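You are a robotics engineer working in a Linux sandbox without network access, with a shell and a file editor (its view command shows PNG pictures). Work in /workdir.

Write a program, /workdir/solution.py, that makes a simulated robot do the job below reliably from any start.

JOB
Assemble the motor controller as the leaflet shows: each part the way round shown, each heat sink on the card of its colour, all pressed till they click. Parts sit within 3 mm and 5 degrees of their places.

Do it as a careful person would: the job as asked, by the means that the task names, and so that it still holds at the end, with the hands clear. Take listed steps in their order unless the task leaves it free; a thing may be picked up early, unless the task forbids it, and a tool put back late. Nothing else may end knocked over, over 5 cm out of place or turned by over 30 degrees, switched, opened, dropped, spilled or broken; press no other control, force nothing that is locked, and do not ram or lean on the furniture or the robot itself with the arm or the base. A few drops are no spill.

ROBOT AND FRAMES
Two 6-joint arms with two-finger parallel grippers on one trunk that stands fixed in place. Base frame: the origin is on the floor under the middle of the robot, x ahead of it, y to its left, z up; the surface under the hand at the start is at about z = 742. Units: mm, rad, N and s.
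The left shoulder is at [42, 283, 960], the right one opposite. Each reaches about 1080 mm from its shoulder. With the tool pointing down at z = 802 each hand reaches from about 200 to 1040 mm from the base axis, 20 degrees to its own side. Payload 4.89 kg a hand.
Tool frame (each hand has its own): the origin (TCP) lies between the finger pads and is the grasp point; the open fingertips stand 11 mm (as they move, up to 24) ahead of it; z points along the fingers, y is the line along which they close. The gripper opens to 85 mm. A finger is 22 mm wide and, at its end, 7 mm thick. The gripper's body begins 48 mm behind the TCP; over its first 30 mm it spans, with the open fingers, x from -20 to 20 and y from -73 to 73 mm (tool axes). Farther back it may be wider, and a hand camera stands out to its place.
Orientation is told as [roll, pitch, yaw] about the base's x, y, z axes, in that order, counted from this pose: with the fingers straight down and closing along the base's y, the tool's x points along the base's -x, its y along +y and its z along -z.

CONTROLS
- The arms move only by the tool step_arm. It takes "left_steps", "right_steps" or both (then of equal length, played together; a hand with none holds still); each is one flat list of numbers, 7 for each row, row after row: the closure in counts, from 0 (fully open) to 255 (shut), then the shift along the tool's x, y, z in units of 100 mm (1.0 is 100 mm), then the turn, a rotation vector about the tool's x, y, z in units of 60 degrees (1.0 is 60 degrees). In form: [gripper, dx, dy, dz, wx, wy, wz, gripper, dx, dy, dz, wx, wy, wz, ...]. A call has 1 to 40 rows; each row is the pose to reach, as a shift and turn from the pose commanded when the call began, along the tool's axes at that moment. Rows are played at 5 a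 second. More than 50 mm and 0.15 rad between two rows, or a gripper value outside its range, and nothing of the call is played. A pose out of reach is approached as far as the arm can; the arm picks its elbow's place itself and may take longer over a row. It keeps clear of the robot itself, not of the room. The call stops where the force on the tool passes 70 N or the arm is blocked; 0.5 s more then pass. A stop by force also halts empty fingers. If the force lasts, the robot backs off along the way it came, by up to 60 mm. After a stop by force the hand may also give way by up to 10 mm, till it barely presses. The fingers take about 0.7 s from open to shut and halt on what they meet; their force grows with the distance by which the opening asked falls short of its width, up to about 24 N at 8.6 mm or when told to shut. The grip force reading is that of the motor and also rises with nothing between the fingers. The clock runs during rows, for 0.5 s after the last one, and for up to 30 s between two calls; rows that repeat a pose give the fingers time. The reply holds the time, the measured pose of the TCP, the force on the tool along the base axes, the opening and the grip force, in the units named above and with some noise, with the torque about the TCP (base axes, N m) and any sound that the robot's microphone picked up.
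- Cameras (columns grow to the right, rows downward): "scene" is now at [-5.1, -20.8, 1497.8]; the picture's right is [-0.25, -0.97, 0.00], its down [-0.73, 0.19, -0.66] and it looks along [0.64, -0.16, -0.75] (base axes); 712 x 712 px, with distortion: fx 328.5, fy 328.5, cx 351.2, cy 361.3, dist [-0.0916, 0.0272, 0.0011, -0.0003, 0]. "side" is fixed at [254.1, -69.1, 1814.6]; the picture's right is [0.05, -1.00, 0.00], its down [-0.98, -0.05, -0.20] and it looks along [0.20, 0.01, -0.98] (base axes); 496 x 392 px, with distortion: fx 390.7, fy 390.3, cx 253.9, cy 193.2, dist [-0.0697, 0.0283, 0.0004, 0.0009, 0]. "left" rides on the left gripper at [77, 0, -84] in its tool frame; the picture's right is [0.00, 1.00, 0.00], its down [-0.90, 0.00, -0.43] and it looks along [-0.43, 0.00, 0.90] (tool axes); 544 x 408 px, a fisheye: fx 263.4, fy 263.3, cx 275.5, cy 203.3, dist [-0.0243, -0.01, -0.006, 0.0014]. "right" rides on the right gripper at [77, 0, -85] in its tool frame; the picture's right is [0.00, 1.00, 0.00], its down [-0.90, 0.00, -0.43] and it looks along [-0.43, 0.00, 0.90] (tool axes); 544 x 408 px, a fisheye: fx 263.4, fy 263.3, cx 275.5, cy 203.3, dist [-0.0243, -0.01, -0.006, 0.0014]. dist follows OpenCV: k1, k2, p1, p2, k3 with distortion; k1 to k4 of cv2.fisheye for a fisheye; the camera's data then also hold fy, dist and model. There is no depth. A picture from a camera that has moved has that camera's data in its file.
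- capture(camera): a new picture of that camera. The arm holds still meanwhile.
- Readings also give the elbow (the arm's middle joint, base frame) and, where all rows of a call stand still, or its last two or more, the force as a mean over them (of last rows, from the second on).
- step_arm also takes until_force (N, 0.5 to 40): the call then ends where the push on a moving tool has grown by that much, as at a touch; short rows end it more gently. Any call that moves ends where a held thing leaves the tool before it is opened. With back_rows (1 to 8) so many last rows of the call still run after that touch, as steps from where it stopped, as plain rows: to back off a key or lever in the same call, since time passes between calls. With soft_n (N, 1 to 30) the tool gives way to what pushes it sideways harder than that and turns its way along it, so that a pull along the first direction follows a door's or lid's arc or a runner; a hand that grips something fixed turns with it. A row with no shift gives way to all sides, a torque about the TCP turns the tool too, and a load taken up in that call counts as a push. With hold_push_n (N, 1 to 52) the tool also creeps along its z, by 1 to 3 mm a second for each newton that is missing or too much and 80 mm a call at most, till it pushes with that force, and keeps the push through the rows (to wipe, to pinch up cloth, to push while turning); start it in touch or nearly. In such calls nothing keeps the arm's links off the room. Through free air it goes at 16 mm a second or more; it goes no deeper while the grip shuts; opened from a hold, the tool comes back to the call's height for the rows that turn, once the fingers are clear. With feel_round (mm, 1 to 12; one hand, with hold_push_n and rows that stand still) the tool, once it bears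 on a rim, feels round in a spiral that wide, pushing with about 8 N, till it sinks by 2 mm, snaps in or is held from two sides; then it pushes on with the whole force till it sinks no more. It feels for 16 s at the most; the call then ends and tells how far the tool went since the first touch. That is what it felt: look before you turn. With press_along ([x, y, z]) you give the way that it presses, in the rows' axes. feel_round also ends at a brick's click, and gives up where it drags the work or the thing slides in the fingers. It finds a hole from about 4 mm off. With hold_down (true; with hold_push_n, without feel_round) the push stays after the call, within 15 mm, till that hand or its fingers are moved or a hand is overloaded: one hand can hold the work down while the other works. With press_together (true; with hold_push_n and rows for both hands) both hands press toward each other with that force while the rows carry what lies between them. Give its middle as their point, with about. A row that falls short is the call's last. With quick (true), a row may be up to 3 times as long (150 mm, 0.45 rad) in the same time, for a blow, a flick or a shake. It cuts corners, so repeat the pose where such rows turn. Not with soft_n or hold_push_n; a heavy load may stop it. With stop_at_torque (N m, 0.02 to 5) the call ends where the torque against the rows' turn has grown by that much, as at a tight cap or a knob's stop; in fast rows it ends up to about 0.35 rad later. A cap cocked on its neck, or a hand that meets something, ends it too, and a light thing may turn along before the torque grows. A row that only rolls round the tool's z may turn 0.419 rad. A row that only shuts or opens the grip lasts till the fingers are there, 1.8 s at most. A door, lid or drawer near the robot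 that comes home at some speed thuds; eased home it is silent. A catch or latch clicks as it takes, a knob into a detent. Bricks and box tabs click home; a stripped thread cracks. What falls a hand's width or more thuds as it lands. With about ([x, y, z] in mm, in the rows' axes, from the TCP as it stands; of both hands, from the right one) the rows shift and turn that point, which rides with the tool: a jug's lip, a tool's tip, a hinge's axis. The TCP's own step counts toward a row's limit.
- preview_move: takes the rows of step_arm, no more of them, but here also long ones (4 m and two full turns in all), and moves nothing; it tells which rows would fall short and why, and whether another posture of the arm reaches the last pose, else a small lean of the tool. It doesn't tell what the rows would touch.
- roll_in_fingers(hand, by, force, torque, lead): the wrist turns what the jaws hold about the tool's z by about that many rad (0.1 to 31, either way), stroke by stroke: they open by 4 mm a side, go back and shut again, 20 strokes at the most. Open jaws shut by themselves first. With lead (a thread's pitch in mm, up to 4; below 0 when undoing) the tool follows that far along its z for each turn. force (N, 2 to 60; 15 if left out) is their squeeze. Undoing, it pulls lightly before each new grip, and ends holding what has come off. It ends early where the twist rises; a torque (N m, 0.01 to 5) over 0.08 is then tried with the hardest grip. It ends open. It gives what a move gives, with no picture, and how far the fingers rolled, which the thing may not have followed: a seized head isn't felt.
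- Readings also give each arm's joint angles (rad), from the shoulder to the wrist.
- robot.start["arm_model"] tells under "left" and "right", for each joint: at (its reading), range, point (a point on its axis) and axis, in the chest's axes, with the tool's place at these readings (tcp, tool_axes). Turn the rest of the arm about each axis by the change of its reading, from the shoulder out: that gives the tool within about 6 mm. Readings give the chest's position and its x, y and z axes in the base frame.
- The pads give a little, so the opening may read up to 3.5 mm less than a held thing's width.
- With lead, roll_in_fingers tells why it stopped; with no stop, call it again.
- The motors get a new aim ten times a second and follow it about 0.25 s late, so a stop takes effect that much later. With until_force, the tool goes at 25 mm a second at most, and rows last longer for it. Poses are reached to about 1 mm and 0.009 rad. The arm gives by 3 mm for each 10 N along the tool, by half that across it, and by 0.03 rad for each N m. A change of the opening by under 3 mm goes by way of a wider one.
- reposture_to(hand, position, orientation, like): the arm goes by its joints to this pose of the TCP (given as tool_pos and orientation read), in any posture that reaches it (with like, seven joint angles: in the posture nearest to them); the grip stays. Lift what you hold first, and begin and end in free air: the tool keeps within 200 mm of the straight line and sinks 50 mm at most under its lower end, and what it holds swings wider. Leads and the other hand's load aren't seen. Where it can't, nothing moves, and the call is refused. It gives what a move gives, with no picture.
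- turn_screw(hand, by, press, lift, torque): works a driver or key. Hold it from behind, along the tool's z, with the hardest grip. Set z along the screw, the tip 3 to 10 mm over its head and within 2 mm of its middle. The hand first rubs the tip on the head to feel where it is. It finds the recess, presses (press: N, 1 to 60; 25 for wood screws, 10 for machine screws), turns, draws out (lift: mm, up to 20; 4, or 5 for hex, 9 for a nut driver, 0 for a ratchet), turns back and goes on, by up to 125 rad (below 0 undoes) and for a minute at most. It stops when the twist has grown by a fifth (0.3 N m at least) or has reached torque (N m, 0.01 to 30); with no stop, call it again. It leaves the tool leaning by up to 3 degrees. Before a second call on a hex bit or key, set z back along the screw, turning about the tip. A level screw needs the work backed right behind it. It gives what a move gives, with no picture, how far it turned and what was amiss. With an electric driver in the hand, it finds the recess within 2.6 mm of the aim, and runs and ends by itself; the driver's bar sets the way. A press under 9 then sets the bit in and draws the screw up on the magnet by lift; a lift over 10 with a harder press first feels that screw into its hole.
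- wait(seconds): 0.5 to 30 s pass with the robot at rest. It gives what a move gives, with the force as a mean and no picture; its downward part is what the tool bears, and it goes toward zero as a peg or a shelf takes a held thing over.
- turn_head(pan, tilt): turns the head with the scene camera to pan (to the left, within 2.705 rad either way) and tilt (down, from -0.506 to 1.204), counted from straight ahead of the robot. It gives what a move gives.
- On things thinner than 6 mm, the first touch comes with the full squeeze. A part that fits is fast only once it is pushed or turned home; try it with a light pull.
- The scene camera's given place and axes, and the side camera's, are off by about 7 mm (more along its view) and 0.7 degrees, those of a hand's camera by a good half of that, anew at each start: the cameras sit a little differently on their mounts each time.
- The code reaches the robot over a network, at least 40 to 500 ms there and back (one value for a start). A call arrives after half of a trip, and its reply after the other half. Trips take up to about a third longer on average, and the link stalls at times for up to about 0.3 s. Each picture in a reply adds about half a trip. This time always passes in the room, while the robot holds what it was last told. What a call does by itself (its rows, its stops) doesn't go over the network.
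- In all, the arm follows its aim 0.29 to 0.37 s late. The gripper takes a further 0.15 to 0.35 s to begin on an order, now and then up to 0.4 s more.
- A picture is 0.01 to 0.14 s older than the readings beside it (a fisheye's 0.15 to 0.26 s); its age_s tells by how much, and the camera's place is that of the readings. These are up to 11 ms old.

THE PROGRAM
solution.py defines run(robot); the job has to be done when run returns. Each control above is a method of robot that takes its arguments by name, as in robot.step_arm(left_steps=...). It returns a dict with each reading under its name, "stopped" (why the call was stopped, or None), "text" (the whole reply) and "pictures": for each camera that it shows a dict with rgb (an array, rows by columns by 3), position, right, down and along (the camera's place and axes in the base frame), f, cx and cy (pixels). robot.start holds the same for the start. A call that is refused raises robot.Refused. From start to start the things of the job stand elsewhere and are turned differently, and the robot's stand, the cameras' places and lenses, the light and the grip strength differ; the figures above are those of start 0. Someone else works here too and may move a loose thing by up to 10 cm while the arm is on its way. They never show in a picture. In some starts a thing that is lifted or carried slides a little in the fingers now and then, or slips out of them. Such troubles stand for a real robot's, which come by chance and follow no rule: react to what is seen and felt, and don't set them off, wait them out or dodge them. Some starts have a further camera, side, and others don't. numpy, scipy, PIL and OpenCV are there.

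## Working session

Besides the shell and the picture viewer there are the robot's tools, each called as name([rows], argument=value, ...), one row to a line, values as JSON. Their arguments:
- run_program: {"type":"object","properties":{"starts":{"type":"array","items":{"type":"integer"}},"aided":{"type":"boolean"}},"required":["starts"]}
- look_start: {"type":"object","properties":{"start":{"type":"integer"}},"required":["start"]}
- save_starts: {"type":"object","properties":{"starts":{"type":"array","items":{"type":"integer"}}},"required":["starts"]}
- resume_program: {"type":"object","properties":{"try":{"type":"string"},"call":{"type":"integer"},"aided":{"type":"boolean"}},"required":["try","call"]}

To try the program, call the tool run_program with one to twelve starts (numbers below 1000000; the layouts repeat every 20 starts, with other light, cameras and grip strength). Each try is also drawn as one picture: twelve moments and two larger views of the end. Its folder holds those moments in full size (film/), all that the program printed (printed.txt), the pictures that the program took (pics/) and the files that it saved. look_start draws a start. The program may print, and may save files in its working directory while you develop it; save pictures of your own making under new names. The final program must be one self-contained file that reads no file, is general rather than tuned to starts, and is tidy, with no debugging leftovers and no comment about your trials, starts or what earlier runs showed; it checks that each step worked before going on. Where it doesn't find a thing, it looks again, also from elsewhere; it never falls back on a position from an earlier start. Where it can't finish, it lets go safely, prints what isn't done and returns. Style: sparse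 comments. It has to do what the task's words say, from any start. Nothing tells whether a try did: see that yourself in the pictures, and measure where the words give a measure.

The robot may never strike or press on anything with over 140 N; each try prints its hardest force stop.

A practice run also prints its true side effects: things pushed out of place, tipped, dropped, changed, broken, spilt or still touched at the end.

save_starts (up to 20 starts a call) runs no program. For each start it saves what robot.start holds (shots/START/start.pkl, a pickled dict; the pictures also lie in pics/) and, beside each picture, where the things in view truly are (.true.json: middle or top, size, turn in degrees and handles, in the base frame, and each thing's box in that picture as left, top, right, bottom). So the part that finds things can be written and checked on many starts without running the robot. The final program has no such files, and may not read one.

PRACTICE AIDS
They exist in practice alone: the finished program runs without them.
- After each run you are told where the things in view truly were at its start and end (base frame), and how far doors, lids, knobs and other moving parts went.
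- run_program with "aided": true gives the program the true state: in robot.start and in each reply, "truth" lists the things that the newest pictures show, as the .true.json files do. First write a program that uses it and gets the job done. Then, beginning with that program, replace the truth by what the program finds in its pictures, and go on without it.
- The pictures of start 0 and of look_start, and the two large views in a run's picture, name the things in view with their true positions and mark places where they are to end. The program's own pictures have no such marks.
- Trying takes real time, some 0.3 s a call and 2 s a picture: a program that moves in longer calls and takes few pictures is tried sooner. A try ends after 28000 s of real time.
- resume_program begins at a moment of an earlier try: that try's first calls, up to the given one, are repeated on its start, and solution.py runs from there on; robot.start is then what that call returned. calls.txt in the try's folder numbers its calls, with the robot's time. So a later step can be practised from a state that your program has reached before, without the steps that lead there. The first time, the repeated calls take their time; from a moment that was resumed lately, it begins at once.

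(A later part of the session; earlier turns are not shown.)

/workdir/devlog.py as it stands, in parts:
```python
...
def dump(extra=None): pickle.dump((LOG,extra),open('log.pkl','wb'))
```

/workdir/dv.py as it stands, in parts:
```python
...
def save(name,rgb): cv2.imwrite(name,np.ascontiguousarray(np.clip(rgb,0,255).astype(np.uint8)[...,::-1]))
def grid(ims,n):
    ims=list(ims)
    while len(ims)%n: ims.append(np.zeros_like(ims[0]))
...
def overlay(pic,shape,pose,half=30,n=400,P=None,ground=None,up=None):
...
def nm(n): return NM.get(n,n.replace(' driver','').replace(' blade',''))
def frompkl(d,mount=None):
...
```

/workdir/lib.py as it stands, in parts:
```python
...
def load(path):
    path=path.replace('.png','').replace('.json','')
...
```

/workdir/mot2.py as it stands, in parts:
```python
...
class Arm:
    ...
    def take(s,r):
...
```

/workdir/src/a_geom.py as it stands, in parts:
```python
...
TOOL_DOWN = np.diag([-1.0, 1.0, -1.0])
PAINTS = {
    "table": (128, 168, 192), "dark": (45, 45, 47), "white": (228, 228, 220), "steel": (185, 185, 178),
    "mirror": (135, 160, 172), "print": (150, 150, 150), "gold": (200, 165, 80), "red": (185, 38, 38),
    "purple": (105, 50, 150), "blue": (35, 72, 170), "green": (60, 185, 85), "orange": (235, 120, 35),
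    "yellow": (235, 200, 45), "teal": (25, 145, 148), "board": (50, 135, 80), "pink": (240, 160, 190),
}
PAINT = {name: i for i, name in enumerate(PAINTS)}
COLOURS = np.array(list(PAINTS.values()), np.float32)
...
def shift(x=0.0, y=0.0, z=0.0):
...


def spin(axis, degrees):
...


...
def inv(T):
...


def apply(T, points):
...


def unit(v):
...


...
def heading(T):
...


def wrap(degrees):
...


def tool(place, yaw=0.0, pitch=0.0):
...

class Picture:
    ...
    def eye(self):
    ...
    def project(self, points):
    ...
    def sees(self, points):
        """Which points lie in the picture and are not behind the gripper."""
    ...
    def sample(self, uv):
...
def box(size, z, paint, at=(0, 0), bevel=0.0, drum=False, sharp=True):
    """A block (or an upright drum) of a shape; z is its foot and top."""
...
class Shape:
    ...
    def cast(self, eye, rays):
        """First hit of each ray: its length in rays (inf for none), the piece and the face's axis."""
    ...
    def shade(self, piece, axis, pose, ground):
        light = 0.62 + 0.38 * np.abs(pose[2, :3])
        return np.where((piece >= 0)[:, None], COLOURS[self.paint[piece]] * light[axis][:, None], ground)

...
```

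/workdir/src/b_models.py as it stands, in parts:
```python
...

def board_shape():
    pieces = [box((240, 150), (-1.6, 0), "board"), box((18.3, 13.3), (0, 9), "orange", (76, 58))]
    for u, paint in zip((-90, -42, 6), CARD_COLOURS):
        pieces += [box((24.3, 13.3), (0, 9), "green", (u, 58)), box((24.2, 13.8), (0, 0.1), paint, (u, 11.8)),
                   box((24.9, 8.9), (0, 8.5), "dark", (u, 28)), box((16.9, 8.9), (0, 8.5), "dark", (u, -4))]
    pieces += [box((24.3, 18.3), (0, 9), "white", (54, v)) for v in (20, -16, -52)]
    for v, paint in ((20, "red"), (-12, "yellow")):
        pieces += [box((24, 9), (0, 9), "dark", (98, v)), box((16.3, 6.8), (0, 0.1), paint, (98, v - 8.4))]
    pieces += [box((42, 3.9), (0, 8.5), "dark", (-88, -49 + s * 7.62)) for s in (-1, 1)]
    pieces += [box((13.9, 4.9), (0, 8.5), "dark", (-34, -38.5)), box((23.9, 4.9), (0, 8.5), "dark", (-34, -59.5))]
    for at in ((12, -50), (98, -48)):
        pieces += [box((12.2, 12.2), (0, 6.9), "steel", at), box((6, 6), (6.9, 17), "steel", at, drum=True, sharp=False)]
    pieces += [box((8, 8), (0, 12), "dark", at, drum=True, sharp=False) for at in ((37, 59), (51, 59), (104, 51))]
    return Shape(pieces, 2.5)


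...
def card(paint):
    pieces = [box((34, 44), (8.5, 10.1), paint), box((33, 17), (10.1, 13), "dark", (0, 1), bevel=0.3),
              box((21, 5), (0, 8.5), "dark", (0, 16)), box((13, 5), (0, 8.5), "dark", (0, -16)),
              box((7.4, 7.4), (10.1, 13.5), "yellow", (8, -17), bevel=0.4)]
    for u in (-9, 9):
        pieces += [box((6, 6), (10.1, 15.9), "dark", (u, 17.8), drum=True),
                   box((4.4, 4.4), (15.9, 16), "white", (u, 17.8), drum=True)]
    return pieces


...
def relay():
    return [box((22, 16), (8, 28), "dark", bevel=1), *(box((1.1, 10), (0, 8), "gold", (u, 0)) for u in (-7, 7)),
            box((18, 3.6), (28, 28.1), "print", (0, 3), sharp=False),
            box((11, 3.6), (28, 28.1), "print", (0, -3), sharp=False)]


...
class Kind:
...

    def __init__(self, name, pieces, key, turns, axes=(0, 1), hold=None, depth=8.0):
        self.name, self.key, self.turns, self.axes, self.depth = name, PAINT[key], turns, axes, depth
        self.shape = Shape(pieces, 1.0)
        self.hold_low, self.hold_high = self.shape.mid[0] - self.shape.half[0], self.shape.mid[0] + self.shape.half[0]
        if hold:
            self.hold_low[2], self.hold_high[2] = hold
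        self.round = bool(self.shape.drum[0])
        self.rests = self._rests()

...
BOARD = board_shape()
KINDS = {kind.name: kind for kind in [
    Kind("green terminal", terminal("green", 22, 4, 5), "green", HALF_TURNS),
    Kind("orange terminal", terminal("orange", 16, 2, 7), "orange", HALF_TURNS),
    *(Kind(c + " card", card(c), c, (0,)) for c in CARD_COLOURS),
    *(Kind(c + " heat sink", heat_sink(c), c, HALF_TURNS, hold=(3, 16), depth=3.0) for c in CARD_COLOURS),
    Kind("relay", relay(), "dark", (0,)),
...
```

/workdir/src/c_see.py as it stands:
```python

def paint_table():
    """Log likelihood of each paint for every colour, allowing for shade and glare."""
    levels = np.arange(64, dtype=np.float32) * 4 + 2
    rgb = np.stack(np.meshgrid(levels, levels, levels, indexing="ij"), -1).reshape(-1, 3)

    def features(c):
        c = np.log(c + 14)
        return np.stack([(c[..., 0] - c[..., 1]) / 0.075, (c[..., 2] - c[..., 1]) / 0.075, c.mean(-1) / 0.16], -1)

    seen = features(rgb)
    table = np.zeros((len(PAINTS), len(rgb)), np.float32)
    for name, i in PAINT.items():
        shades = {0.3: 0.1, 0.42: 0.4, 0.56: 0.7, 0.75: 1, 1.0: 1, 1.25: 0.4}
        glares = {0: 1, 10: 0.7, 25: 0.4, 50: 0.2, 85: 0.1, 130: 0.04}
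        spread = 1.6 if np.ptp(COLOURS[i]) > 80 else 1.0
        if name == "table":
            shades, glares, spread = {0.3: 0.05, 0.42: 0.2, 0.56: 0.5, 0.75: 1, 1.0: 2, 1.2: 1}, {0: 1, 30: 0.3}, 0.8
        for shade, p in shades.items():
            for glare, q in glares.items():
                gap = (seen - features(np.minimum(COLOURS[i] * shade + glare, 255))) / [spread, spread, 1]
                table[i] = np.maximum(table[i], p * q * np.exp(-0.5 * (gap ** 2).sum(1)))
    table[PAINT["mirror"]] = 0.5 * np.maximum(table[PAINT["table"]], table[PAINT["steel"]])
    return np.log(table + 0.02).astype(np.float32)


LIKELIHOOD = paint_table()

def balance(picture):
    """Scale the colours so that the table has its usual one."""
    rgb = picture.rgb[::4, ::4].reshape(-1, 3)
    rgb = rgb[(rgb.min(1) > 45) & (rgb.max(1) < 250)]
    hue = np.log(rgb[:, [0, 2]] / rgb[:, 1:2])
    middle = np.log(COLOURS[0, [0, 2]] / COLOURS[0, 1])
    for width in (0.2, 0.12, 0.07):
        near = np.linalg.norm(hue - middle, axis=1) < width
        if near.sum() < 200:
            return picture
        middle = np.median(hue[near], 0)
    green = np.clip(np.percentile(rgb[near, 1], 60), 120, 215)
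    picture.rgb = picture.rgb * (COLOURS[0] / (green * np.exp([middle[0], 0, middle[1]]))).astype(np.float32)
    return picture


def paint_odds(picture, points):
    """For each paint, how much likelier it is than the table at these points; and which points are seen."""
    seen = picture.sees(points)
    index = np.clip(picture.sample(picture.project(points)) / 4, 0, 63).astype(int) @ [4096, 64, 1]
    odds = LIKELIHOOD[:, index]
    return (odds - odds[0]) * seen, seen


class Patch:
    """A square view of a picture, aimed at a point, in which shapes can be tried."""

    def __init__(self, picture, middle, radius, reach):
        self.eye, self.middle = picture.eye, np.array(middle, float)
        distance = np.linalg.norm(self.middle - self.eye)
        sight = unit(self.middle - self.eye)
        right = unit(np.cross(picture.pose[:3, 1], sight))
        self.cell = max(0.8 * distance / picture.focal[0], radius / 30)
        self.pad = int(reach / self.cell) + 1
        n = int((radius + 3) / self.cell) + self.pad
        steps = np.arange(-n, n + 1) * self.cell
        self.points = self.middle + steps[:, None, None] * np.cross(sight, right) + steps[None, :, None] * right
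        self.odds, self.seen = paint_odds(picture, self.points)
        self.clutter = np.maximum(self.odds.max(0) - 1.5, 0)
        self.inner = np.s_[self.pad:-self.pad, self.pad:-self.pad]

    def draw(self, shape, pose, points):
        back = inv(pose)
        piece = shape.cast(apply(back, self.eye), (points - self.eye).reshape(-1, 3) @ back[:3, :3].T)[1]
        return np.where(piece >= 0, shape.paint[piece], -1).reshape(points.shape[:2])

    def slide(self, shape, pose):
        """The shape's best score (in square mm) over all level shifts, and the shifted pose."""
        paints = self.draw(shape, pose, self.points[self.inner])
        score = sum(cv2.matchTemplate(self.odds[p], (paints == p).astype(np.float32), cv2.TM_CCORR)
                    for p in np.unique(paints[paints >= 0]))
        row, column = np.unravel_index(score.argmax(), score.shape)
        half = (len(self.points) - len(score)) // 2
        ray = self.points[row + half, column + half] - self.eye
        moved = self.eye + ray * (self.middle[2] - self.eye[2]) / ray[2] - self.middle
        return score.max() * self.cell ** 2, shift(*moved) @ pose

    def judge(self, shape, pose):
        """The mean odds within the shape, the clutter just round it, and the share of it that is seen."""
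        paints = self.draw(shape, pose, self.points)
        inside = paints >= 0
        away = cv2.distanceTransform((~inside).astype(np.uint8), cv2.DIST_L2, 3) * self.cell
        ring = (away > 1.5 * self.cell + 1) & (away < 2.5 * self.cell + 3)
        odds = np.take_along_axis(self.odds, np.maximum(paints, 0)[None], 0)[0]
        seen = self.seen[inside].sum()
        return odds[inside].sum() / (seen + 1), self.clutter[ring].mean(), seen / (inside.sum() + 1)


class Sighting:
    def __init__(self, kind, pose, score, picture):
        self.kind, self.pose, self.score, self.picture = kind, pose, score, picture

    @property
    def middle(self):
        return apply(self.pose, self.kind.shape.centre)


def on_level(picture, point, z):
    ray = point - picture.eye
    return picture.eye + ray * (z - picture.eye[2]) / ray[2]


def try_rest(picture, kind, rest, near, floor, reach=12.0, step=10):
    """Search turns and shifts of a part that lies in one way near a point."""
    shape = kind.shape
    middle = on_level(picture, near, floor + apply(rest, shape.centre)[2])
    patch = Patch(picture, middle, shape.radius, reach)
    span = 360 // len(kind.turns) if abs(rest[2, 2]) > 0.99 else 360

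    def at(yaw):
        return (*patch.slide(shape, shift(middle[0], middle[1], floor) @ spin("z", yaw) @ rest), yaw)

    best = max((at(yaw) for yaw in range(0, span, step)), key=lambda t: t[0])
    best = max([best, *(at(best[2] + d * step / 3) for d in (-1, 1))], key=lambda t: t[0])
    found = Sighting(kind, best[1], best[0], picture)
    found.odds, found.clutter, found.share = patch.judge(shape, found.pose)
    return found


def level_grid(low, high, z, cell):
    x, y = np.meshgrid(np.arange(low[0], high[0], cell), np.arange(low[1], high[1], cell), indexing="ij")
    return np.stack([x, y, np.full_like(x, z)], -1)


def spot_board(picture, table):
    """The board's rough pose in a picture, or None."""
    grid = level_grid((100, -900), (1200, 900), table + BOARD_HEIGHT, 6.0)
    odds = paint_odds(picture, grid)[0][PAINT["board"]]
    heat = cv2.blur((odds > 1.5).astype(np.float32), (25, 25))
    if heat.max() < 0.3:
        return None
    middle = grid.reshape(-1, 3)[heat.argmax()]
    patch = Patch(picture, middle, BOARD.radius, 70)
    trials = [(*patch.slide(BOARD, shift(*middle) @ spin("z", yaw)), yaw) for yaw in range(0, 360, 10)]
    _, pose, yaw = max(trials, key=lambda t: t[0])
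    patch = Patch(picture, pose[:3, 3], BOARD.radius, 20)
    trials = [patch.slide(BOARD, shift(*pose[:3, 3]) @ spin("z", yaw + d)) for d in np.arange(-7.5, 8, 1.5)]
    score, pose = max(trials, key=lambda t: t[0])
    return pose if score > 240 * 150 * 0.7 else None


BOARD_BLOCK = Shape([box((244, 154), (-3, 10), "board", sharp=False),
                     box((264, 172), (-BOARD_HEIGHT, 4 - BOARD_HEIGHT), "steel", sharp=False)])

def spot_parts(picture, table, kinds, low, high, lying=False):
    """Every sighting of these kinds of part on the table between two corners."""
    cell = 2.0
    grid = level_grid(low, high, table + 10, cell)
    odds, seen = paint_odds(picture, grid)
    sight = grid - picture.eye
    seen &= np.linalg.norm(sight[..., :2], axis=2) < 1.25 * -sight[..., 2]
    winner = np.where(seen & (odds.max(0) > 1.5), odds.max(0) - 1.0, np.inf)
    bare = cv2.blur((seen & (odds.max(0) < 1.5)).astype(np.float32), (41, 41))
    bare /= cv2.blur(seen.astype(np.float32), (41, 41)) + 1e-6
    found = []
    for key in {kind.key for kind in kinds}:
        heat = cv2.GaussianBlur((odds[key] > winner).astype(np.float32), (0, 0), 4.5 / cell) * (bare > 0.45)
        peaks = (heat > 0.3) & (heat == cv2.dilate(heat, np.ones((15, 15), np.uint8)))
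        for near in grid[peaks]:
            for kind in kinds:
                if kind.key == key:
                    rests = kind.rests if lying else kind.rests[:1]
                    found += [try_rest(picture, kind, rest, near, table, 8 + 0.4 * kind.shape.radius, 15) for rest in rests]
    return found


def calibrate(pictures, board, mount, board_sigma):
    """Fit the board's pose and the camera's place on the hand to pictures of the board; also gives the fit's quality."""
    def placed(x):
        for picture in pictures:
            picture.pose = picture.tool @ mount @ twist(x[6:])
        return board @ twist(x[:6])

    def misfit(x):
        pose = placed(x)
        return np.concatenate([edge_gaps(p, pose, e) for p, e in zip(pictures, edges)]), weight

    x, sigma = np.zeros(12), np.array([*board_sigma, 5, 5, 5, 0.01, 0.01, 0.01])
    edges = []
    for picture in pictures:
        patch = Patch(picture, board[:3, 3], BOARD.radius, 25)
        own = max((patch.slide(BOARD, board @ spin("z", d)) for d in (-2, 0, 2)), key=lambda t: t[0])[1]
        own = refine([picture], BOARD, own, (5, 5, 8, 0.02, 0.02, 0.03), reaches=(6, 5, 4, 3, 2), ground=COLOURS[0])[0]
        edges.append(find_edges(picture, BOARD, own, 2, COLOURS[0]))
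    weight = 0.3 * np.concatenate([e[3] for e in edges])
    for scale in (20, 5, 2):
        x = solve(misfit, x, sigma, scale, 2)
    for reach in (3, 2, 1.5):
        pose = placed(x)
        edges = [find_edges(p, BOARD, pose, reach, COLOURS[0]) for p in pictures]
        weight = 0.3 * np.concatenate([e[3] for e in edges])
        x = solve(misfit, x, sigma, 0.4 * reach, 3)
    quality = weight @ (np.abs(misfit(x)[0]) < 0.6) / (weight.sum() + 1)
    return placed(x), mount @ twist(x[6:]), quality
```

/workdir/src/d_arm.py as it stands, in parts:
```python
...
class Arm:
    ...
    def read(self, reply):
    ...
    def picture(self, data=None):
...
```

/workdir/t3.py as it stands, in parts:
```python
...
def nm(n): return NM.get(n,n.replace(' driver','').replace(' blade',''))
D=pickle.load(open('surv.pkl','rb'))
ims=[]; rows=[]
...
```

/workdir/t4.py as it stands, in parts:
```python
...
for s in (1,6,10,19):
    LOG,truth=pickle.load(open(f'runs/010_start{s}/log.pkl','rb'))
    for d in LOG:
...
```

View /workdir/v/a.png

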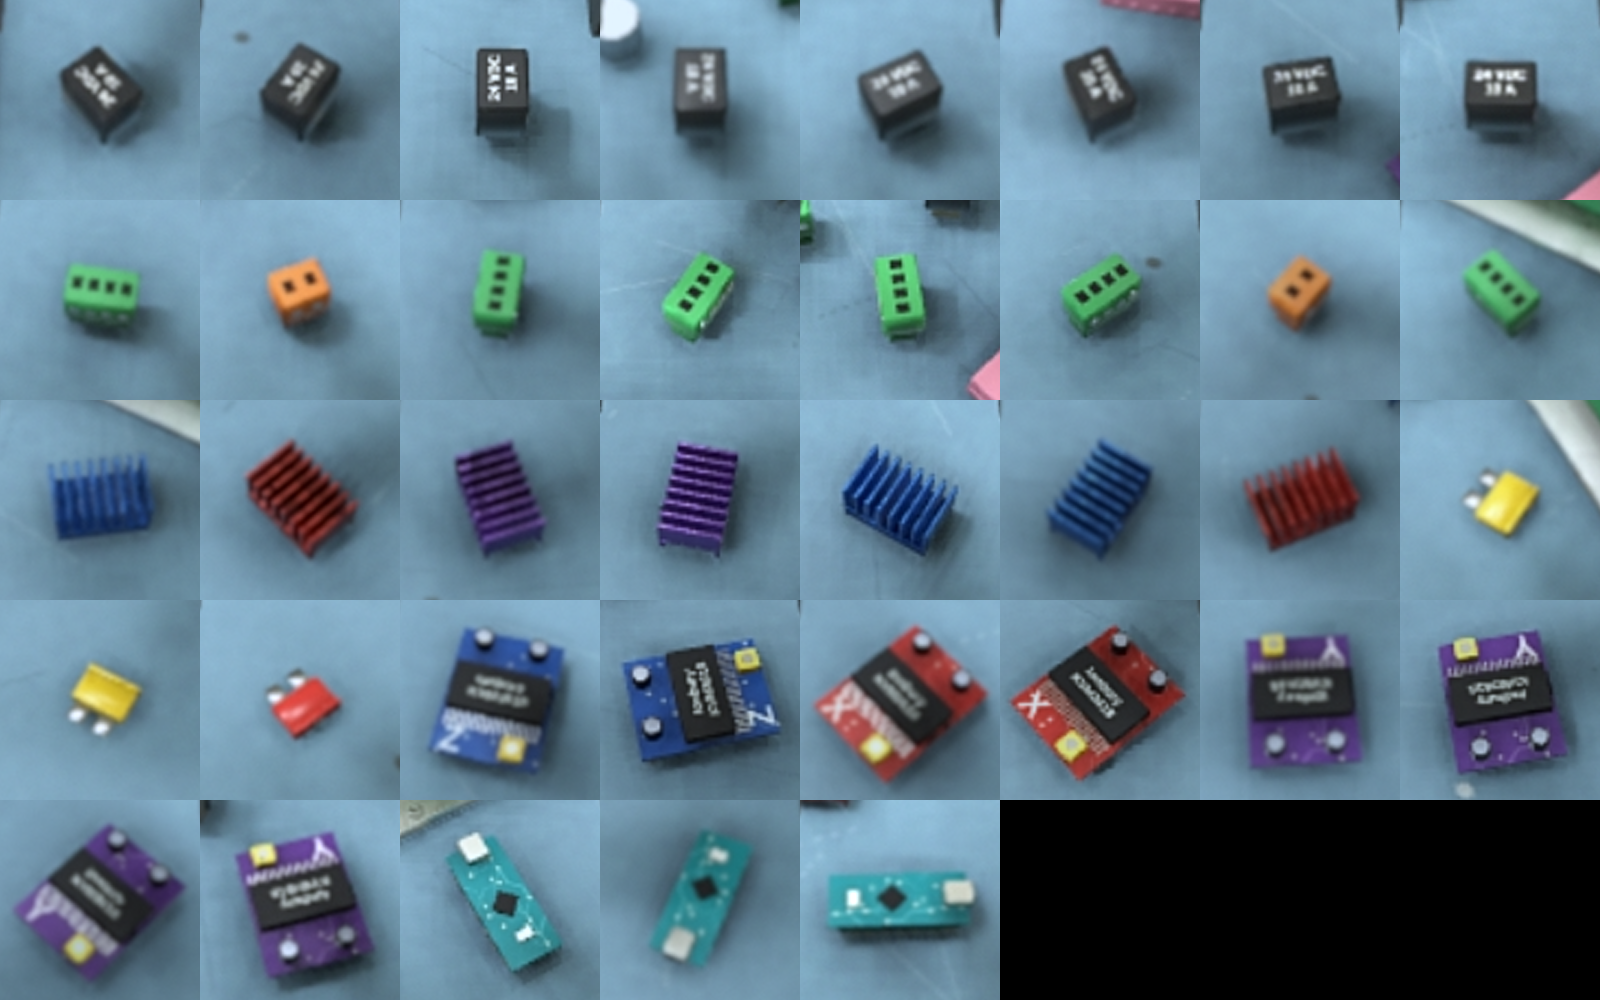

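```bash
cd /workdir && python - <<'E'
import re
s=open('src/a_geom.py').read()
a=s.index('PAINTS = {'); b=s.index('PAINT = {')
s=s[:a]+'''PAINTS = {
    "table": (128, 168, 192), "dark": (42, 45, 48), "white": (225, 228, 225), "steel": (180, 188, 188),
    "mirror": (160, 195, 215), "print": (165, 172, 178), "gold": (190, 165, 90), "red": (165, 38, 36),
    "purple": (92, 48, 140), "blue": (33, 68, 145), "green": (70, 180, 95), "orange": (230, 128, 48),
    "yellow": (222, 196, 45), "teal": (28, 138, 142), "board": (50, 125, 75), "pink": (240, 160, 190),
}
'''+s[b:]
s=s.replace("light = 0.62 + 0.38 * np.abs(pose[2, :3])","light = 0.58 + 0.42 * np.abs(pose[2, :3])")
open('src/a_geom.py','w').write(s)
s=open('src/b_models.py').read()
s=s.replace('''              box((7.4, 7.4), (10.1, 13.5), "yellow", (8, -17), bevel=0.4)]
''','''              box((7.4, 7.4), (10.1, 13.5), "yellow", (8, -17), bevel=0.4), mark((3.5, 3.5), 13.5, "white", (8, -17)),
              mark((19, 5.5), 13, "print", (0, 1)), mark((30, 2), 10.1, "white", (0, -10.3)),
              mark((4, 6), 10.1, "white", (-11, -17))]
''')
s=s.replace('''box((4.4, 4.4), (15.9, 16), "white", (u, 17.8), drum=True)]''','''box((4.6, 4.6), (15.9, 16), "steel", (u, 17.8), drum=True)]''')
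s=s.replace('''            box((18, 3.6), (28, 28.1), "print", (0, 3), sharp=False),
            box((11, 3.6), (28, 28.1), "print", (0, -3), sharp=False)]''','''            mark((16.5, 3.4), 28, "print", (0, 2.5)), mark((10, 3.4), 28, "print", (0, -2.7))]''')
s=s.replace('''def board_shape():''','''def mark(size, z, paint, at):
    return box(size, (z, z + 0.1), paint, at, sharp=False)


def board_shape():''')
open('src/b_models.py','w').write(s)

s=open('src/c_see.py').read()
a=s.index('class Patch:'); b=s.index('class Sighting:')
s=s[:a]+'''class Patch:
    """A square view of a picture, aimed at a point, in which shapes can be tried against the bare table."""

    def __init__(self, picture, middle, radius, reach, cells=26):
        self.eye, self.middle = picture.eye, np.array(middle, float)
        sight = unit(self.middle - self.eye)
        right = unit(np.cross(picture.pose[:3, 1], sight))
        pixel = np.linalg.norm(self.middle - self.eye) / picture.focal[0]
        self.cell = max(0.9 * pixel, radius / cells)
        self.pad = int(reach / self.cell) + 1
        n = int((radius + 5) / self.cell) + 2 + self.pad
        steps = np.arange(-n, n + 1) * self.cell
        self.points = self.middle + steps[:, None, None] * np.cross(sight, right) + steps[None, :, None] * right
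        self.inner = np.s_[self.pad:-self.pad, self.pad:-self.pad]
        self.seen = picture.sees(self.points)
        rgb = picture.sample(picture.project(self.points))
        bare = self.seen & (paint_odds(rgb).max(0) < 0.5)
        self.ground = np.median(rgb[bare], 0) if bare.sum() > 30 else COLOURS[0]
        self.deshadow = np.float32(np.eye(3) - 0.6 * np.outer(unit(self.ground), unit(self.ground)))
        self.blur = np.hypot(0.9 * pixel / self.cell, 0.6)
        self.gap = cv2.GaussianBlur(((rgb - self.ground) * self.seen[..., None]) @ self.deshadow, (0, 0), 0.6)

    def draw(self, shape, pose, points):
        """How the shape should differ from the table, how light and glare would change that, and its mask."""
        back = inv(pose)
        _, piece, axis = shape.cast(apply(back, self.eye), (points - self.eye).reshape(-1, 3) @ back[:3, :3].T)
        inside = (piece >= 0)[:, None]
        colour = shape.shade(piece, axis, pose, 0)
        level = inside * np.abs(pose[2, axis])[:, None] * np.ones(3)
        layers = [np.float32(layer @ self.deshadow).reshape(points.shape)
                  for layer in (colour - inside * self.ground, 0.3 * colour, 50 * level)]
        return [cv2.GaussianBlur(layer, (0, 0), self.blur) for layer in layers], inside.reshape(points.shape[:2])

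    @staticmethod
    def explained(match, gram):
        """The squared difference that the layers explain, given their products with the picture and each other."""
        rest = match[..., 1:] - gram[0, 1:]
        stiff = gram[1:, 1:] + 0.01 * gram[0, 0] * np.eye(2)
        x = np.clip(rest @ np.linalg.inv(stiff + 1e-3), (-1.3, -0.1), (1.6, 2.2))
        return 2 * match[..., 0] - gram[0, 0] + (2 * x * rest - (x @ stiff) * x).sum(-1)

    def slide(self, shape, pose):
        """The shape's best score over all level shifts, and the shifted pose."""
        layers, _ = self.draw(shape, pose, self.points[self.inner])
        flat = np.reshape(layers, (3, -1))
        score = self.explained(np.stack([cv2.matchTemplate(self.gap, t, cv2.TM_CCORR) for t in layers], -1), flat @ flat.T)
        row, column = np.unravel_index(score.argmax(), score.shape)
        half = (len(self.points) - len(score)) // 2
        ray = self.points[row + half, column + half] - self.eye
        moved = self.eye + ray * (self.middle[2] - self.eye[2]) / ray[2] - self.middle
        return score.max() * self.cell ** 2, shift(*moved) @ pose

    def judge(self, shape, pose):
        """The shape's score, the share of the difference in and round it that it explains, and the share of it seen."""
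        layers, inside = self.draw(shape, pose, self.points)
        near = cv2.distanceTransform(np.uint8(~inside), cv2.DIST_L2, 3) < 2 + 3 / self.cell
        flat, gap = np.array([t[near & self.seen].ravel() for t in layers]), self.gap[near & self.seen].ravel()
        score = self.explained(flat @ gap, flat @ flat.T)
        return score * self.cell ** 2, score / (gap @ gap + 1), self.seen[inside].sum() / (inside.sum() + 1)


'''+s[b:]
a=s.index('def paint_odds'); b=s.index('class Patch:')
s=s[:a]+'''def paint_odds(rgb):
    """For each paint, how much likelier it is than the table to give these colours."""
    odds = LIKELIHOOD[:, np.clip(rgb / 4, 0, 63).astype(int) @ [4096, 64, 1]]
    return odds - odds[0]


'''+s[b:]
a=s.index('class Sighting:'); b=s.index('def level_grid')
s=s[:a]+'''class Sighting:
    """A part as one picture shows it."""

    def __init__(self, kind, pose, picture, patch):
        self.kind, self.pose, self.picture = kind, pose, picture
        self.middle = apply(pose, kind.shape.centre)
        self.score, self.fit, self.share = patch.judge(kind.shape, pose)
        self.distance = np.linalg.norm(self.middle - picture.eye)


def on_level(picture, point, z):
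    ray = point - picture.eye
    return picture.eye + ray * (z - picture.eye[2]) / ray[2]


def try_rest(picture, kind, rest, near, floor, step=15):
    """Search turns and shifts of a part that lies in one way near a point."""
    shape = kind.shape
    middle = on_level(picture, near, floor + apply(rest, shape.centre)[2])
    patch = Patch(picture, middle, shape.radius, 8 + 0.4 * shape.radius)
    span = 360 // len(kind.turns) if abs(rest[2, 2]) > 0.99 else 360

    def at(yaw):
        return (*patch.slide(shape, shift(middle[0], middle[1], floor) @ spin("z", yaw) @ rest), yaw)

    trials = sorted((at(yaw) for yaw in range(0, span, step)), key=lambda t: -t[0])
    trials += [at(t[2] + d * step / 3) for t in trials[:2] for d in (-1, 1)]
    return Sighting(kind, max(trials, key=lambda t: t[0])[1], picture, patch)


'''+s[b:]
s=s.replace('''    odds = paint_odds(picture, grid)[0][PAINT["board"]]
''','''    odds = paint_odds(picture.sample(picture.project(grid)))[PAINT["board"]] * picture.sees(grid)
''')
s=s.replace('''    score, pose = max(trials, key=lambda t: t[0])
    return pose if score > 240 * 150 * 0.7 else None''','''    pose = max(trials, key=lambda t: t[0])[1]
    return pose if patch.judge(BOARD, pose)[1] > 0.5 else None''')
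s=s.replace("patch = Patch(picture, middle, BOARD.radius, 70)","patch = Patch(picture, middle, BOARD.radius, 70, 40)").replace("BOARD.radius, 20)","BOARD.radius, 20, 60)").replace("BOARD.radius, 25)","BOARD.radius, 25, 60)")
s=s.replace('''    odds, seen = paint_odds(picture, grid)
    sight''','''    odds, seen = paint_odds(picture.sample(picture.project(grid))), picture.sees(grid)
    sight''')
s=s.replace("try_rest(picture, kind, rest, near, table, 8 + 0.4 * kind.shape.radius, 15)","try_rest(picture, kind, rest, near, table)")
open('src/c_see.py','w').write(s)
E
cat > t5.py <<'E'
from dv import *
from multiprocessing import Pool
cal=pickle.load(open('cal.pkl','rb'))
def job(s):
    cv2.setNumThreads(1)
    LOG,truth=pickle.load(open(f'runs/010_start{s}/log.pkl','rb')); B=cal[s][0]; out=[]
    for i,d in enumerate(LOG):
        if d['hand']!='right': continue
        p=frompkl(d,cal[s][1]); p.blinds.append((BOARD_BLOCK,B)); t=time.time()
        c=d['tool'][:2,3]
        lo,hi=(c-70,c+70) if d['tag']=='close' else (B[:2,3]+(-330,-420),B[:2,3]+(330,520))
        F=spot_parts(p,742,list(KINDS.values()),lo,hi)
        out.append((s,i,d['tag'],time.time()-t,[(f.kind.name,f.pose,f.score,f.fit,f.share,f.distance) for f in F]))
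    return out
if __name__=='__main__':
    with Pool(2) as P: R=sum(P.map(job,(1,6,10,19)),[])
    pickle.dump(R,open('surv.pkl','wb')); print(sum(r[3] for r in R)/4)
E
cat > t6.py <<'E'
from dv import *
cal=pickle.load(open('cal.pkl','rb')); R=pickle.load(open('surv.pkl','rb'))
L={s:pickle.load(open(f'runs/010_start{s}/log.pkl','rb')) for s in cal}
ims=[]; rows=[]; fims=[]
for s,i,tag,dt,F in R:
    LOG,T=L[s]; p=frompkl(LOG[i],cal[s][1]); p.blinds.append((BOARD_BLOCK,cal[s][0])); keep=[]
    for f in sorted(F,key=lambda f:-f[2]):
        c=apply(f[1],KINDS[f[0]].shape.centre)
        if f[3]<.4 or f[4]<.7: continue
        if any(np.linalg.norm(c-k[0])<.45*(min(KINDS[f[0]].shape.size[:2])+min(KINDS[k[1][0]].shape.size[:2]))+8 for k in keep): continue
        keep.append((c,f))
    for t in T:
        c=np.array(t['centre']); n=nm(t['name']); sight=c-p.eye
        if tag=='close' and np.abs(c-p.tool[:3,3])[:2].max()>50: continue
        if not p.sees(c+np.array([[0,0,0],[18,0,0],[-18,0,0],[0,18,0],[0,-18,0]])).all() or np.hypot(*sight[:2])>1.15*-sight[2]: continue
        m=[k for k in keep if np.linalg.norm(k[0]-c)<18]
        ok=[k for k in m if k[1][0]==n]
        if ok:
            f=ok[0][1]; e=wrap(heading(f[1])-t['yaw']); sym=len(KINDS[n].turns)>1 and 'fuse' not in n or (n=='relay' and tag!='close')
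            if sym: e=wrap(2*e)/2
            rows.append((tag[0:2].replace('st','su')+' '+n,f[3],abs(e),np.linalg.norm((ok[0][0]-c)[:2])))
            if abs(e)<15 or 'fuse' in n: continue
        print(s,i,tag,n,'->',[(k[1][0],np.round(k[1][3:6],2)) for k in m],round(e) if ok else '')
        im=overlay(p,KINDS[m[0][1][0]].shape if m else None,m[0][1][1] if m else None,40,130,P=c); cv2.putText(im,f'{s} {i} {n}',(2,12),0,.4,(255,0,0),1); ims.append(im)
    for c,f in keep:
        if not any(np.linalg.norm(c-t['centre'])<18 for t in T):
            im=overlay(p,None,None,40,130,P=c); cv2.putText(im,f'{f[3]:.2f} {f[0]}',(2,12),0,.4,(255,0,0),1); fims.append((f[0],-f[3],len(fims),im))
for n in sorted({r[0] for r in rows}):
    a=np.array([r[1:] for r in rows if r[0]==n]); print(n,len(a),'fit',np.percentile(a[:,0],[0,10,50,100]),'yaw',np.percentile(a[:,1],[50,90]),'xy',np.percentile(a[:,2],[50,90]))
if ims: save('v/a.png',grid(ims[:60],12))
print(len(fims)); save('v/b.png',grid([f[3] for f in sorted(fims)[::1+len(fims)//109]],12))
E
OMP_NUM_THREADS=1 OPENBLAS_NUM_THREADS=1 python t5.py && python t6.py
```

```text
64.83395057916641
1 0 start relay -> [('knob', array([  0.46,   0.99, 364.8 ]))] 
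1 13 close relay -> [('relay', array([  0.67,   1.  , 179.16]))] 83
6 0 start relay -> [('knob', array([  0.42,   0.99, 412.54]))] 
6 3 survey relay -> [('display', array([  0.75,   1.  , 349.57]))] 
6 9 survey relay -> [('knob', array([  0.44,   1.  , 244.16]))] 
10 0 start relay -> [('knob', array([  0.61,   1.  , 372.1 ]))] 
10 8 survey orange terminal -> [('knob', array([  0.72,   1.  , 243.24]))] 
10 19 close relay -> [('knob', array([  0.55,   1.  , 184.89]))] 
19 0 start relay -> [('display', array([  0.8 ,   1.  , 494.75]))] 
19 0 start relay -> [('knob', array([  0.54,   0.99, 408.84]))] 
19 6 survey relay -> [('knob', array([  0.4 ,   1.  , 228.16]))] 
cl blue card 2 fit [0.69 0.7  0.72 0.74] yaw [3.  3.8] xy [1.3  1.54]
cl blue heat sink 4 fit [0.86 0.86 0.87 0.92] yaw [1. 1.] xy [1.02 1.63]
cl green terminal 11 fit [0.69 0.73 0.77 0.84] yaw [1. 3.] xy [0.81 1.19]
cl orange terminal 3 fit [0.85 0.85 0.86 0.9 ] yaw [2.  2.8] xy [0.29 0.73]
cl processor 3 fit [0.73 0.73 0.75 0.76] yaw [1.  1.8] xy [1.09 1.17]
cl purple card 4 fit [0.75 0.75 0.78 0.82] yaw [1.  1.7] xy [1.22 1.5 ]
cl purple heat sink 2 fit [0.81 0.81 0.83 0.86] yaw [1.5 1.9] xy [0.57 0.71]
cl red card 2 fit [0.83 0.84 0.86 0.88] yaw [1. 1.] xy [1.09 1.24]
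cl red fuse 1 fit [0.94 0.94 0.94 0.94] yaw [0. 0.] xy [0.42 0.42]
cl red heat sink 2 fit [0.88 0.88 0.88 0.89] yaw [2. 2.] xy [0.9  1.15]
cl relay 8 fit [0.67 0.73 0.77 0.82] yaw [ 2.5 28.4] xy [0.97 1.93]
cl yellow fuse 2 fit [0.94 0.94 0.94 0.94] yaw [1.5 1.9] xy [0.78 1.08]
su blue card 8 fit [0.58 0.63 0.77 0.8 ] yaw [1. 2.] xy [1.   1.93]
su blue heat sink 11 fit [0.83 0.86 0.92 0.96] yaw [1. 1.] xy [1.28 1.52]
su green terminal 28 fit [0.68 0.74 0.83 0.88] yaw [2. 4.] xy [1.2  2.72]
su orange terminal 13 fit [0.77 0.8  0.86 0.95] yaw [ 3. 12.] xy [0.88 2.19]
su processor 3 fit [0.76 0.77 0.79 0.8 ] yaw [2.  2.8] xy [0.72 0.73]
su purple card 9 fit [0.68 0.74 0.79 0.88] yaw [1. 2.] xy [1.3  2.03]
su purple heat sink 4 fit [0.83 0.84 0.86 0.9 ] yaw [1.5 2. ] xy [0.41 0.63]
su red card 5 fit [0.83 0.84 0.89 0.92] yaw [1. 1.] xy [1.57 2.26]
su red fuse 9 fit [0.9  0.92 0.94 0.95] yaw [  1.  177.4] xy [0.99 5.94]
su red heat sink 4 fit [0.91 0.91 0.93 0.94] yaw [2.  2.7] xy [0.61 1.56]
su relay 21 fit [0.76 0.8  0.86 0.92] yaw [2. 4.] xy [1.11 1.87]
su yellow fuse 9 fit [0.89 0.92 0.95 0.96] yaw [1.  4.6] xy [0.82 1.87]
141
```

View /workdir/v/b.png

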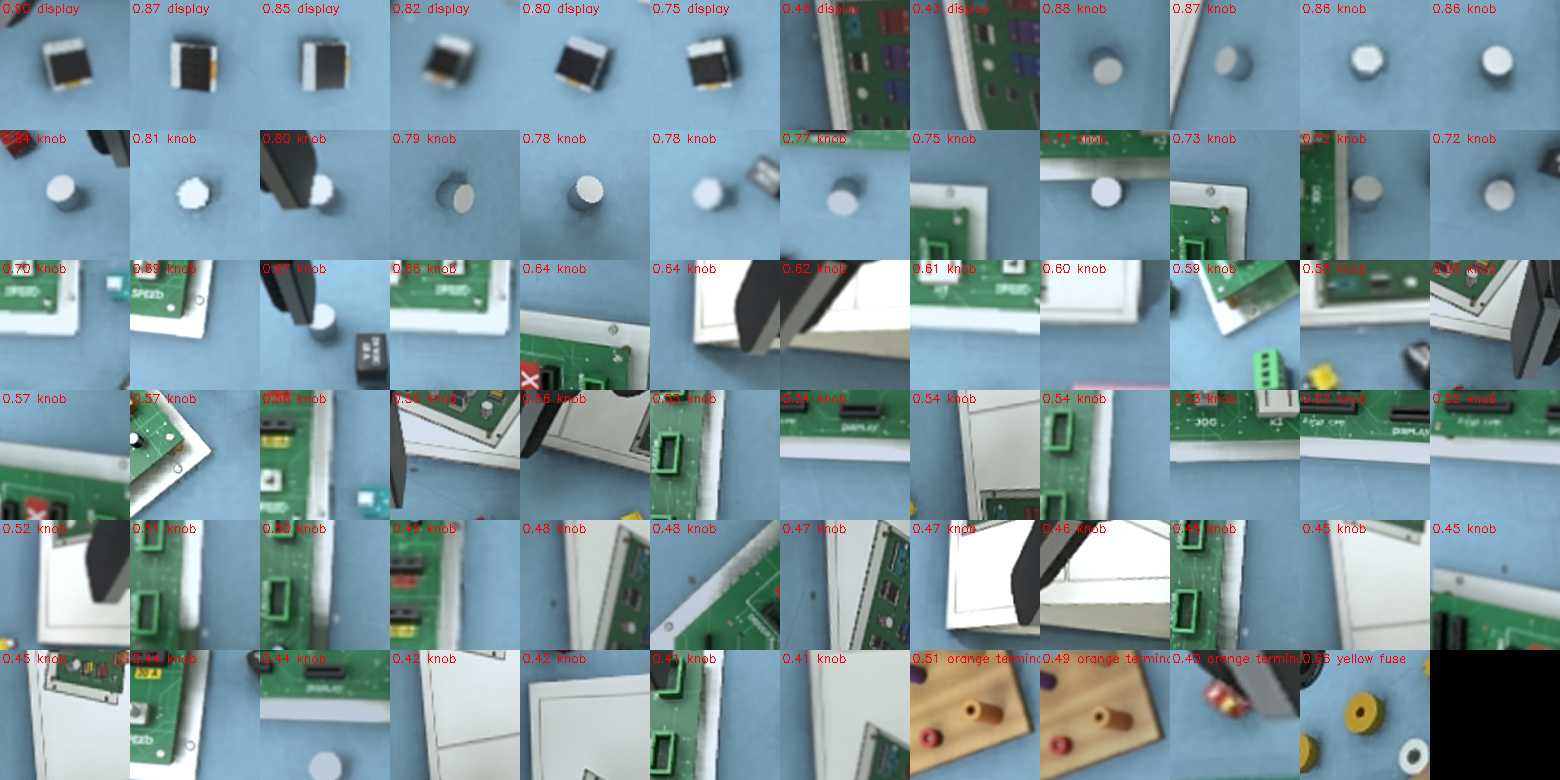

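View /workdir/v/a.png

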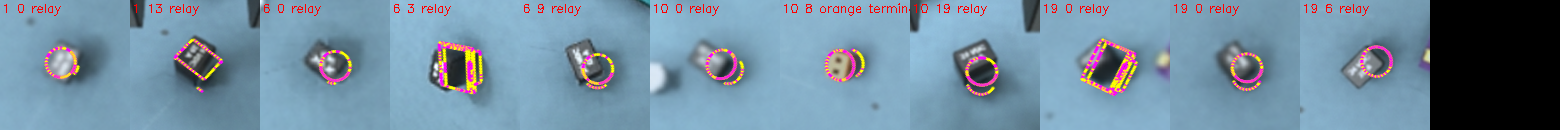

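```bash
cd /workdir && python - <<'E'
s=open('src/c_see.py').read()
a=s.index('def paint_table'); b=s.index('def balance')
s=s[:a]+'''FAMILIES = (("table",), ("dark", "steel"), ("red",), ("orange", "yellow"), ("green", "teal"), ("blue",), ("purple",))


def chroma(rgb):
    rgb = np.log(np.maximum(rgb, 0) + 10)
    return np.stack([rgb[..., 0] - rgb[..., 1], rgb[..., 2] - rgb[..., 1]], -1)


def family(rgb):
    """Sort colours into FAMILIES by their hue."""
    index, paints = zip(*((i, PAINT[name]) for i, names in enumerate(FAMILIES[2:], 2) for name in names))
    tint = chroma(rgb)
    found = np.take(index, (tint @ unit(chroma(COLOURS[list(paints)])).T).argmax(-1))
    found[np.linalg.norm(tint - 0.4 * chroma(COLOURS[0]), axis=-1) < 0.27] = 1
    return found * ((np.linalg.norm(tint - chroma(COLOURS[0]), axis=-1) > 0.115) | (rgb[..., 1] < 65))


'''+s[b:]
a=s.index('def paint_odds'); b=s.index('class Patch:')
s=s[:a]+s[b:]
s=s.replace("(paint_odds(rgb).max(0) < 0.5)","(family(rgb) == 0)").replace("(1.6, 2.2))","(1.6, 3))")
s=s.replace('''    odds = paint_odds(picture.sample(picture.project(grid)))[PAINT["board"]] * picture.sees(grid)
    heat = cv2.blur((odds > 1.5).astype(np.float32), (25, 25))''','''    green = (family(picture.sample(picture.project(grid))) == family(COLOURS)[PAINT["board"]]) & picture.sees(grid)
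    heat = cv2.blur(np.float32(green), (25, 25))''')
a=s.index('def spot_parts'); b=s.index('def calibrate')
s=s[:a]+'''def spot_blobs(picture, grid):
    """Coloured spots amid bare table, as points of a level grid with the kinds of part that they could be."""
    cell = grid[1, 0, 0] - grid[0, 0, 0]
    colour = family(picture.sample(picture.project(grid)))
    sight = grid - picture.eye
    seen = picture.sees(grid) & (np.linalg.norm(sight[..., :2], axis=2) < 1.25 * -sight[..., 2])
    bare, known = (cv2.blur(np.float32(mask), (int(80 / cell),) * 2) for mask in (seen & (colour == 0), seen))
    for i, paints in enumerate(FAMILIES[1:], 1):
        heat = cv2.GaussianBlur(np.float32(seen & (colour == i)), (0, 0), (6 if i == 1 else 5) / cell) * (bare > 0.45 * known)
        peaks = (heat > 0.3) & (heat == cv2.dilate(heat, np.ones((int(28 / cell) | 1,) * 2, np.uint8)))
        for near in grid[peaks]:
            yield near, [kind for kind in KINDS.values() if kind.paint in paints]


'''+s[b:]
open('src/c_see.py','w').write(s)
s=open('src/b_models.py').read()
s=s.replace("def __init__(self, name, pieces, key, turns","def __init__(self, name, pieces, paint, turns").replace("self.name, self.key, self.turns, self.axes, self.depth = name, PAINT[key], turns, axes, depth","self.name, self.paint, self.turns, self.axes, self.depth = name, paint, turns, axes, depth")
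open('src/b_models.py','w').write(s)
E
cat > t4.py <<'E'
from dv import *
cal=pickle.load(open('cal.pkl','rb')); ims=[]
print({k:len(v.rests) for k,v in KINDS.items()}, family(COLOURS))
for s in (1,6,10,19):
    LOG,truth=pickle.load(open(f'runs/010_start{s}/log.pkl','rb')); B=cal[s][0]
    g=level_grid((200,-760),(1200,400),742,2.0); n=np.zeros(g.shape[:2]); m=n.copy()
    for d in LOG:
        if d['hand']!='right' or d['tag']=='close': continue
        p=frompkl(d,cal[s][1]); sight=g-p.eye; ok=p.sees(g)&(np.linalg.norm(sight[...,:2],axis=2)<1.7*-sight[...,2])
        n+=ok; m+=ok&(family(p.sample(p.project(g)))==0)
    im=np.stack([(m>0)*120+135*m/np.maximum(n,1),(m>0)*255,(n>0)*120],-1)
    ims.append(im[::-1,::-1])
    q=apply(inv(B),g[m>0])
    print(s,[round(f(q[(np.abs(q[:,1-k])<50)&(sg*q[:,k]>0)][:,k]),1) for k in (0,1) for sg,f in ((1,np.min),(-1,np.max))])
save('v/a.png',grid(ims,2))
E
python t4.py
```

```text
{'green terminal': 4, 'orange terminal': 4, 'red card': 6, 'purple card': 6, 'blue card': 6, 'red heat sink': 4, 'purple heat sink': 4, 'blue heat sink': 4, 'relay': 6, 'red fuse': 3, 'yellow fuse': 3, 'display': 4, 'processor': 6, 'knob': 3} [0 1 1 1 0 1 3 2 6 5 4 3 3 4 4 2]
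1 [np.float64(0.2), np.float64(-1.8), np.float64(0.7), np.float64(-1.3)]
6 [np.float64(0.3), np.float64(-1.6), np.float64(0.8), np.float64(-1.1)]
10 [np.float64(0.2), np.float64(-1.8), np.float64(0.7), np.float64(-1.2)]
19 [np.float64(3.4), np.float64(-4.5), np.float64(11.0), np.float64(-82.6)]
```

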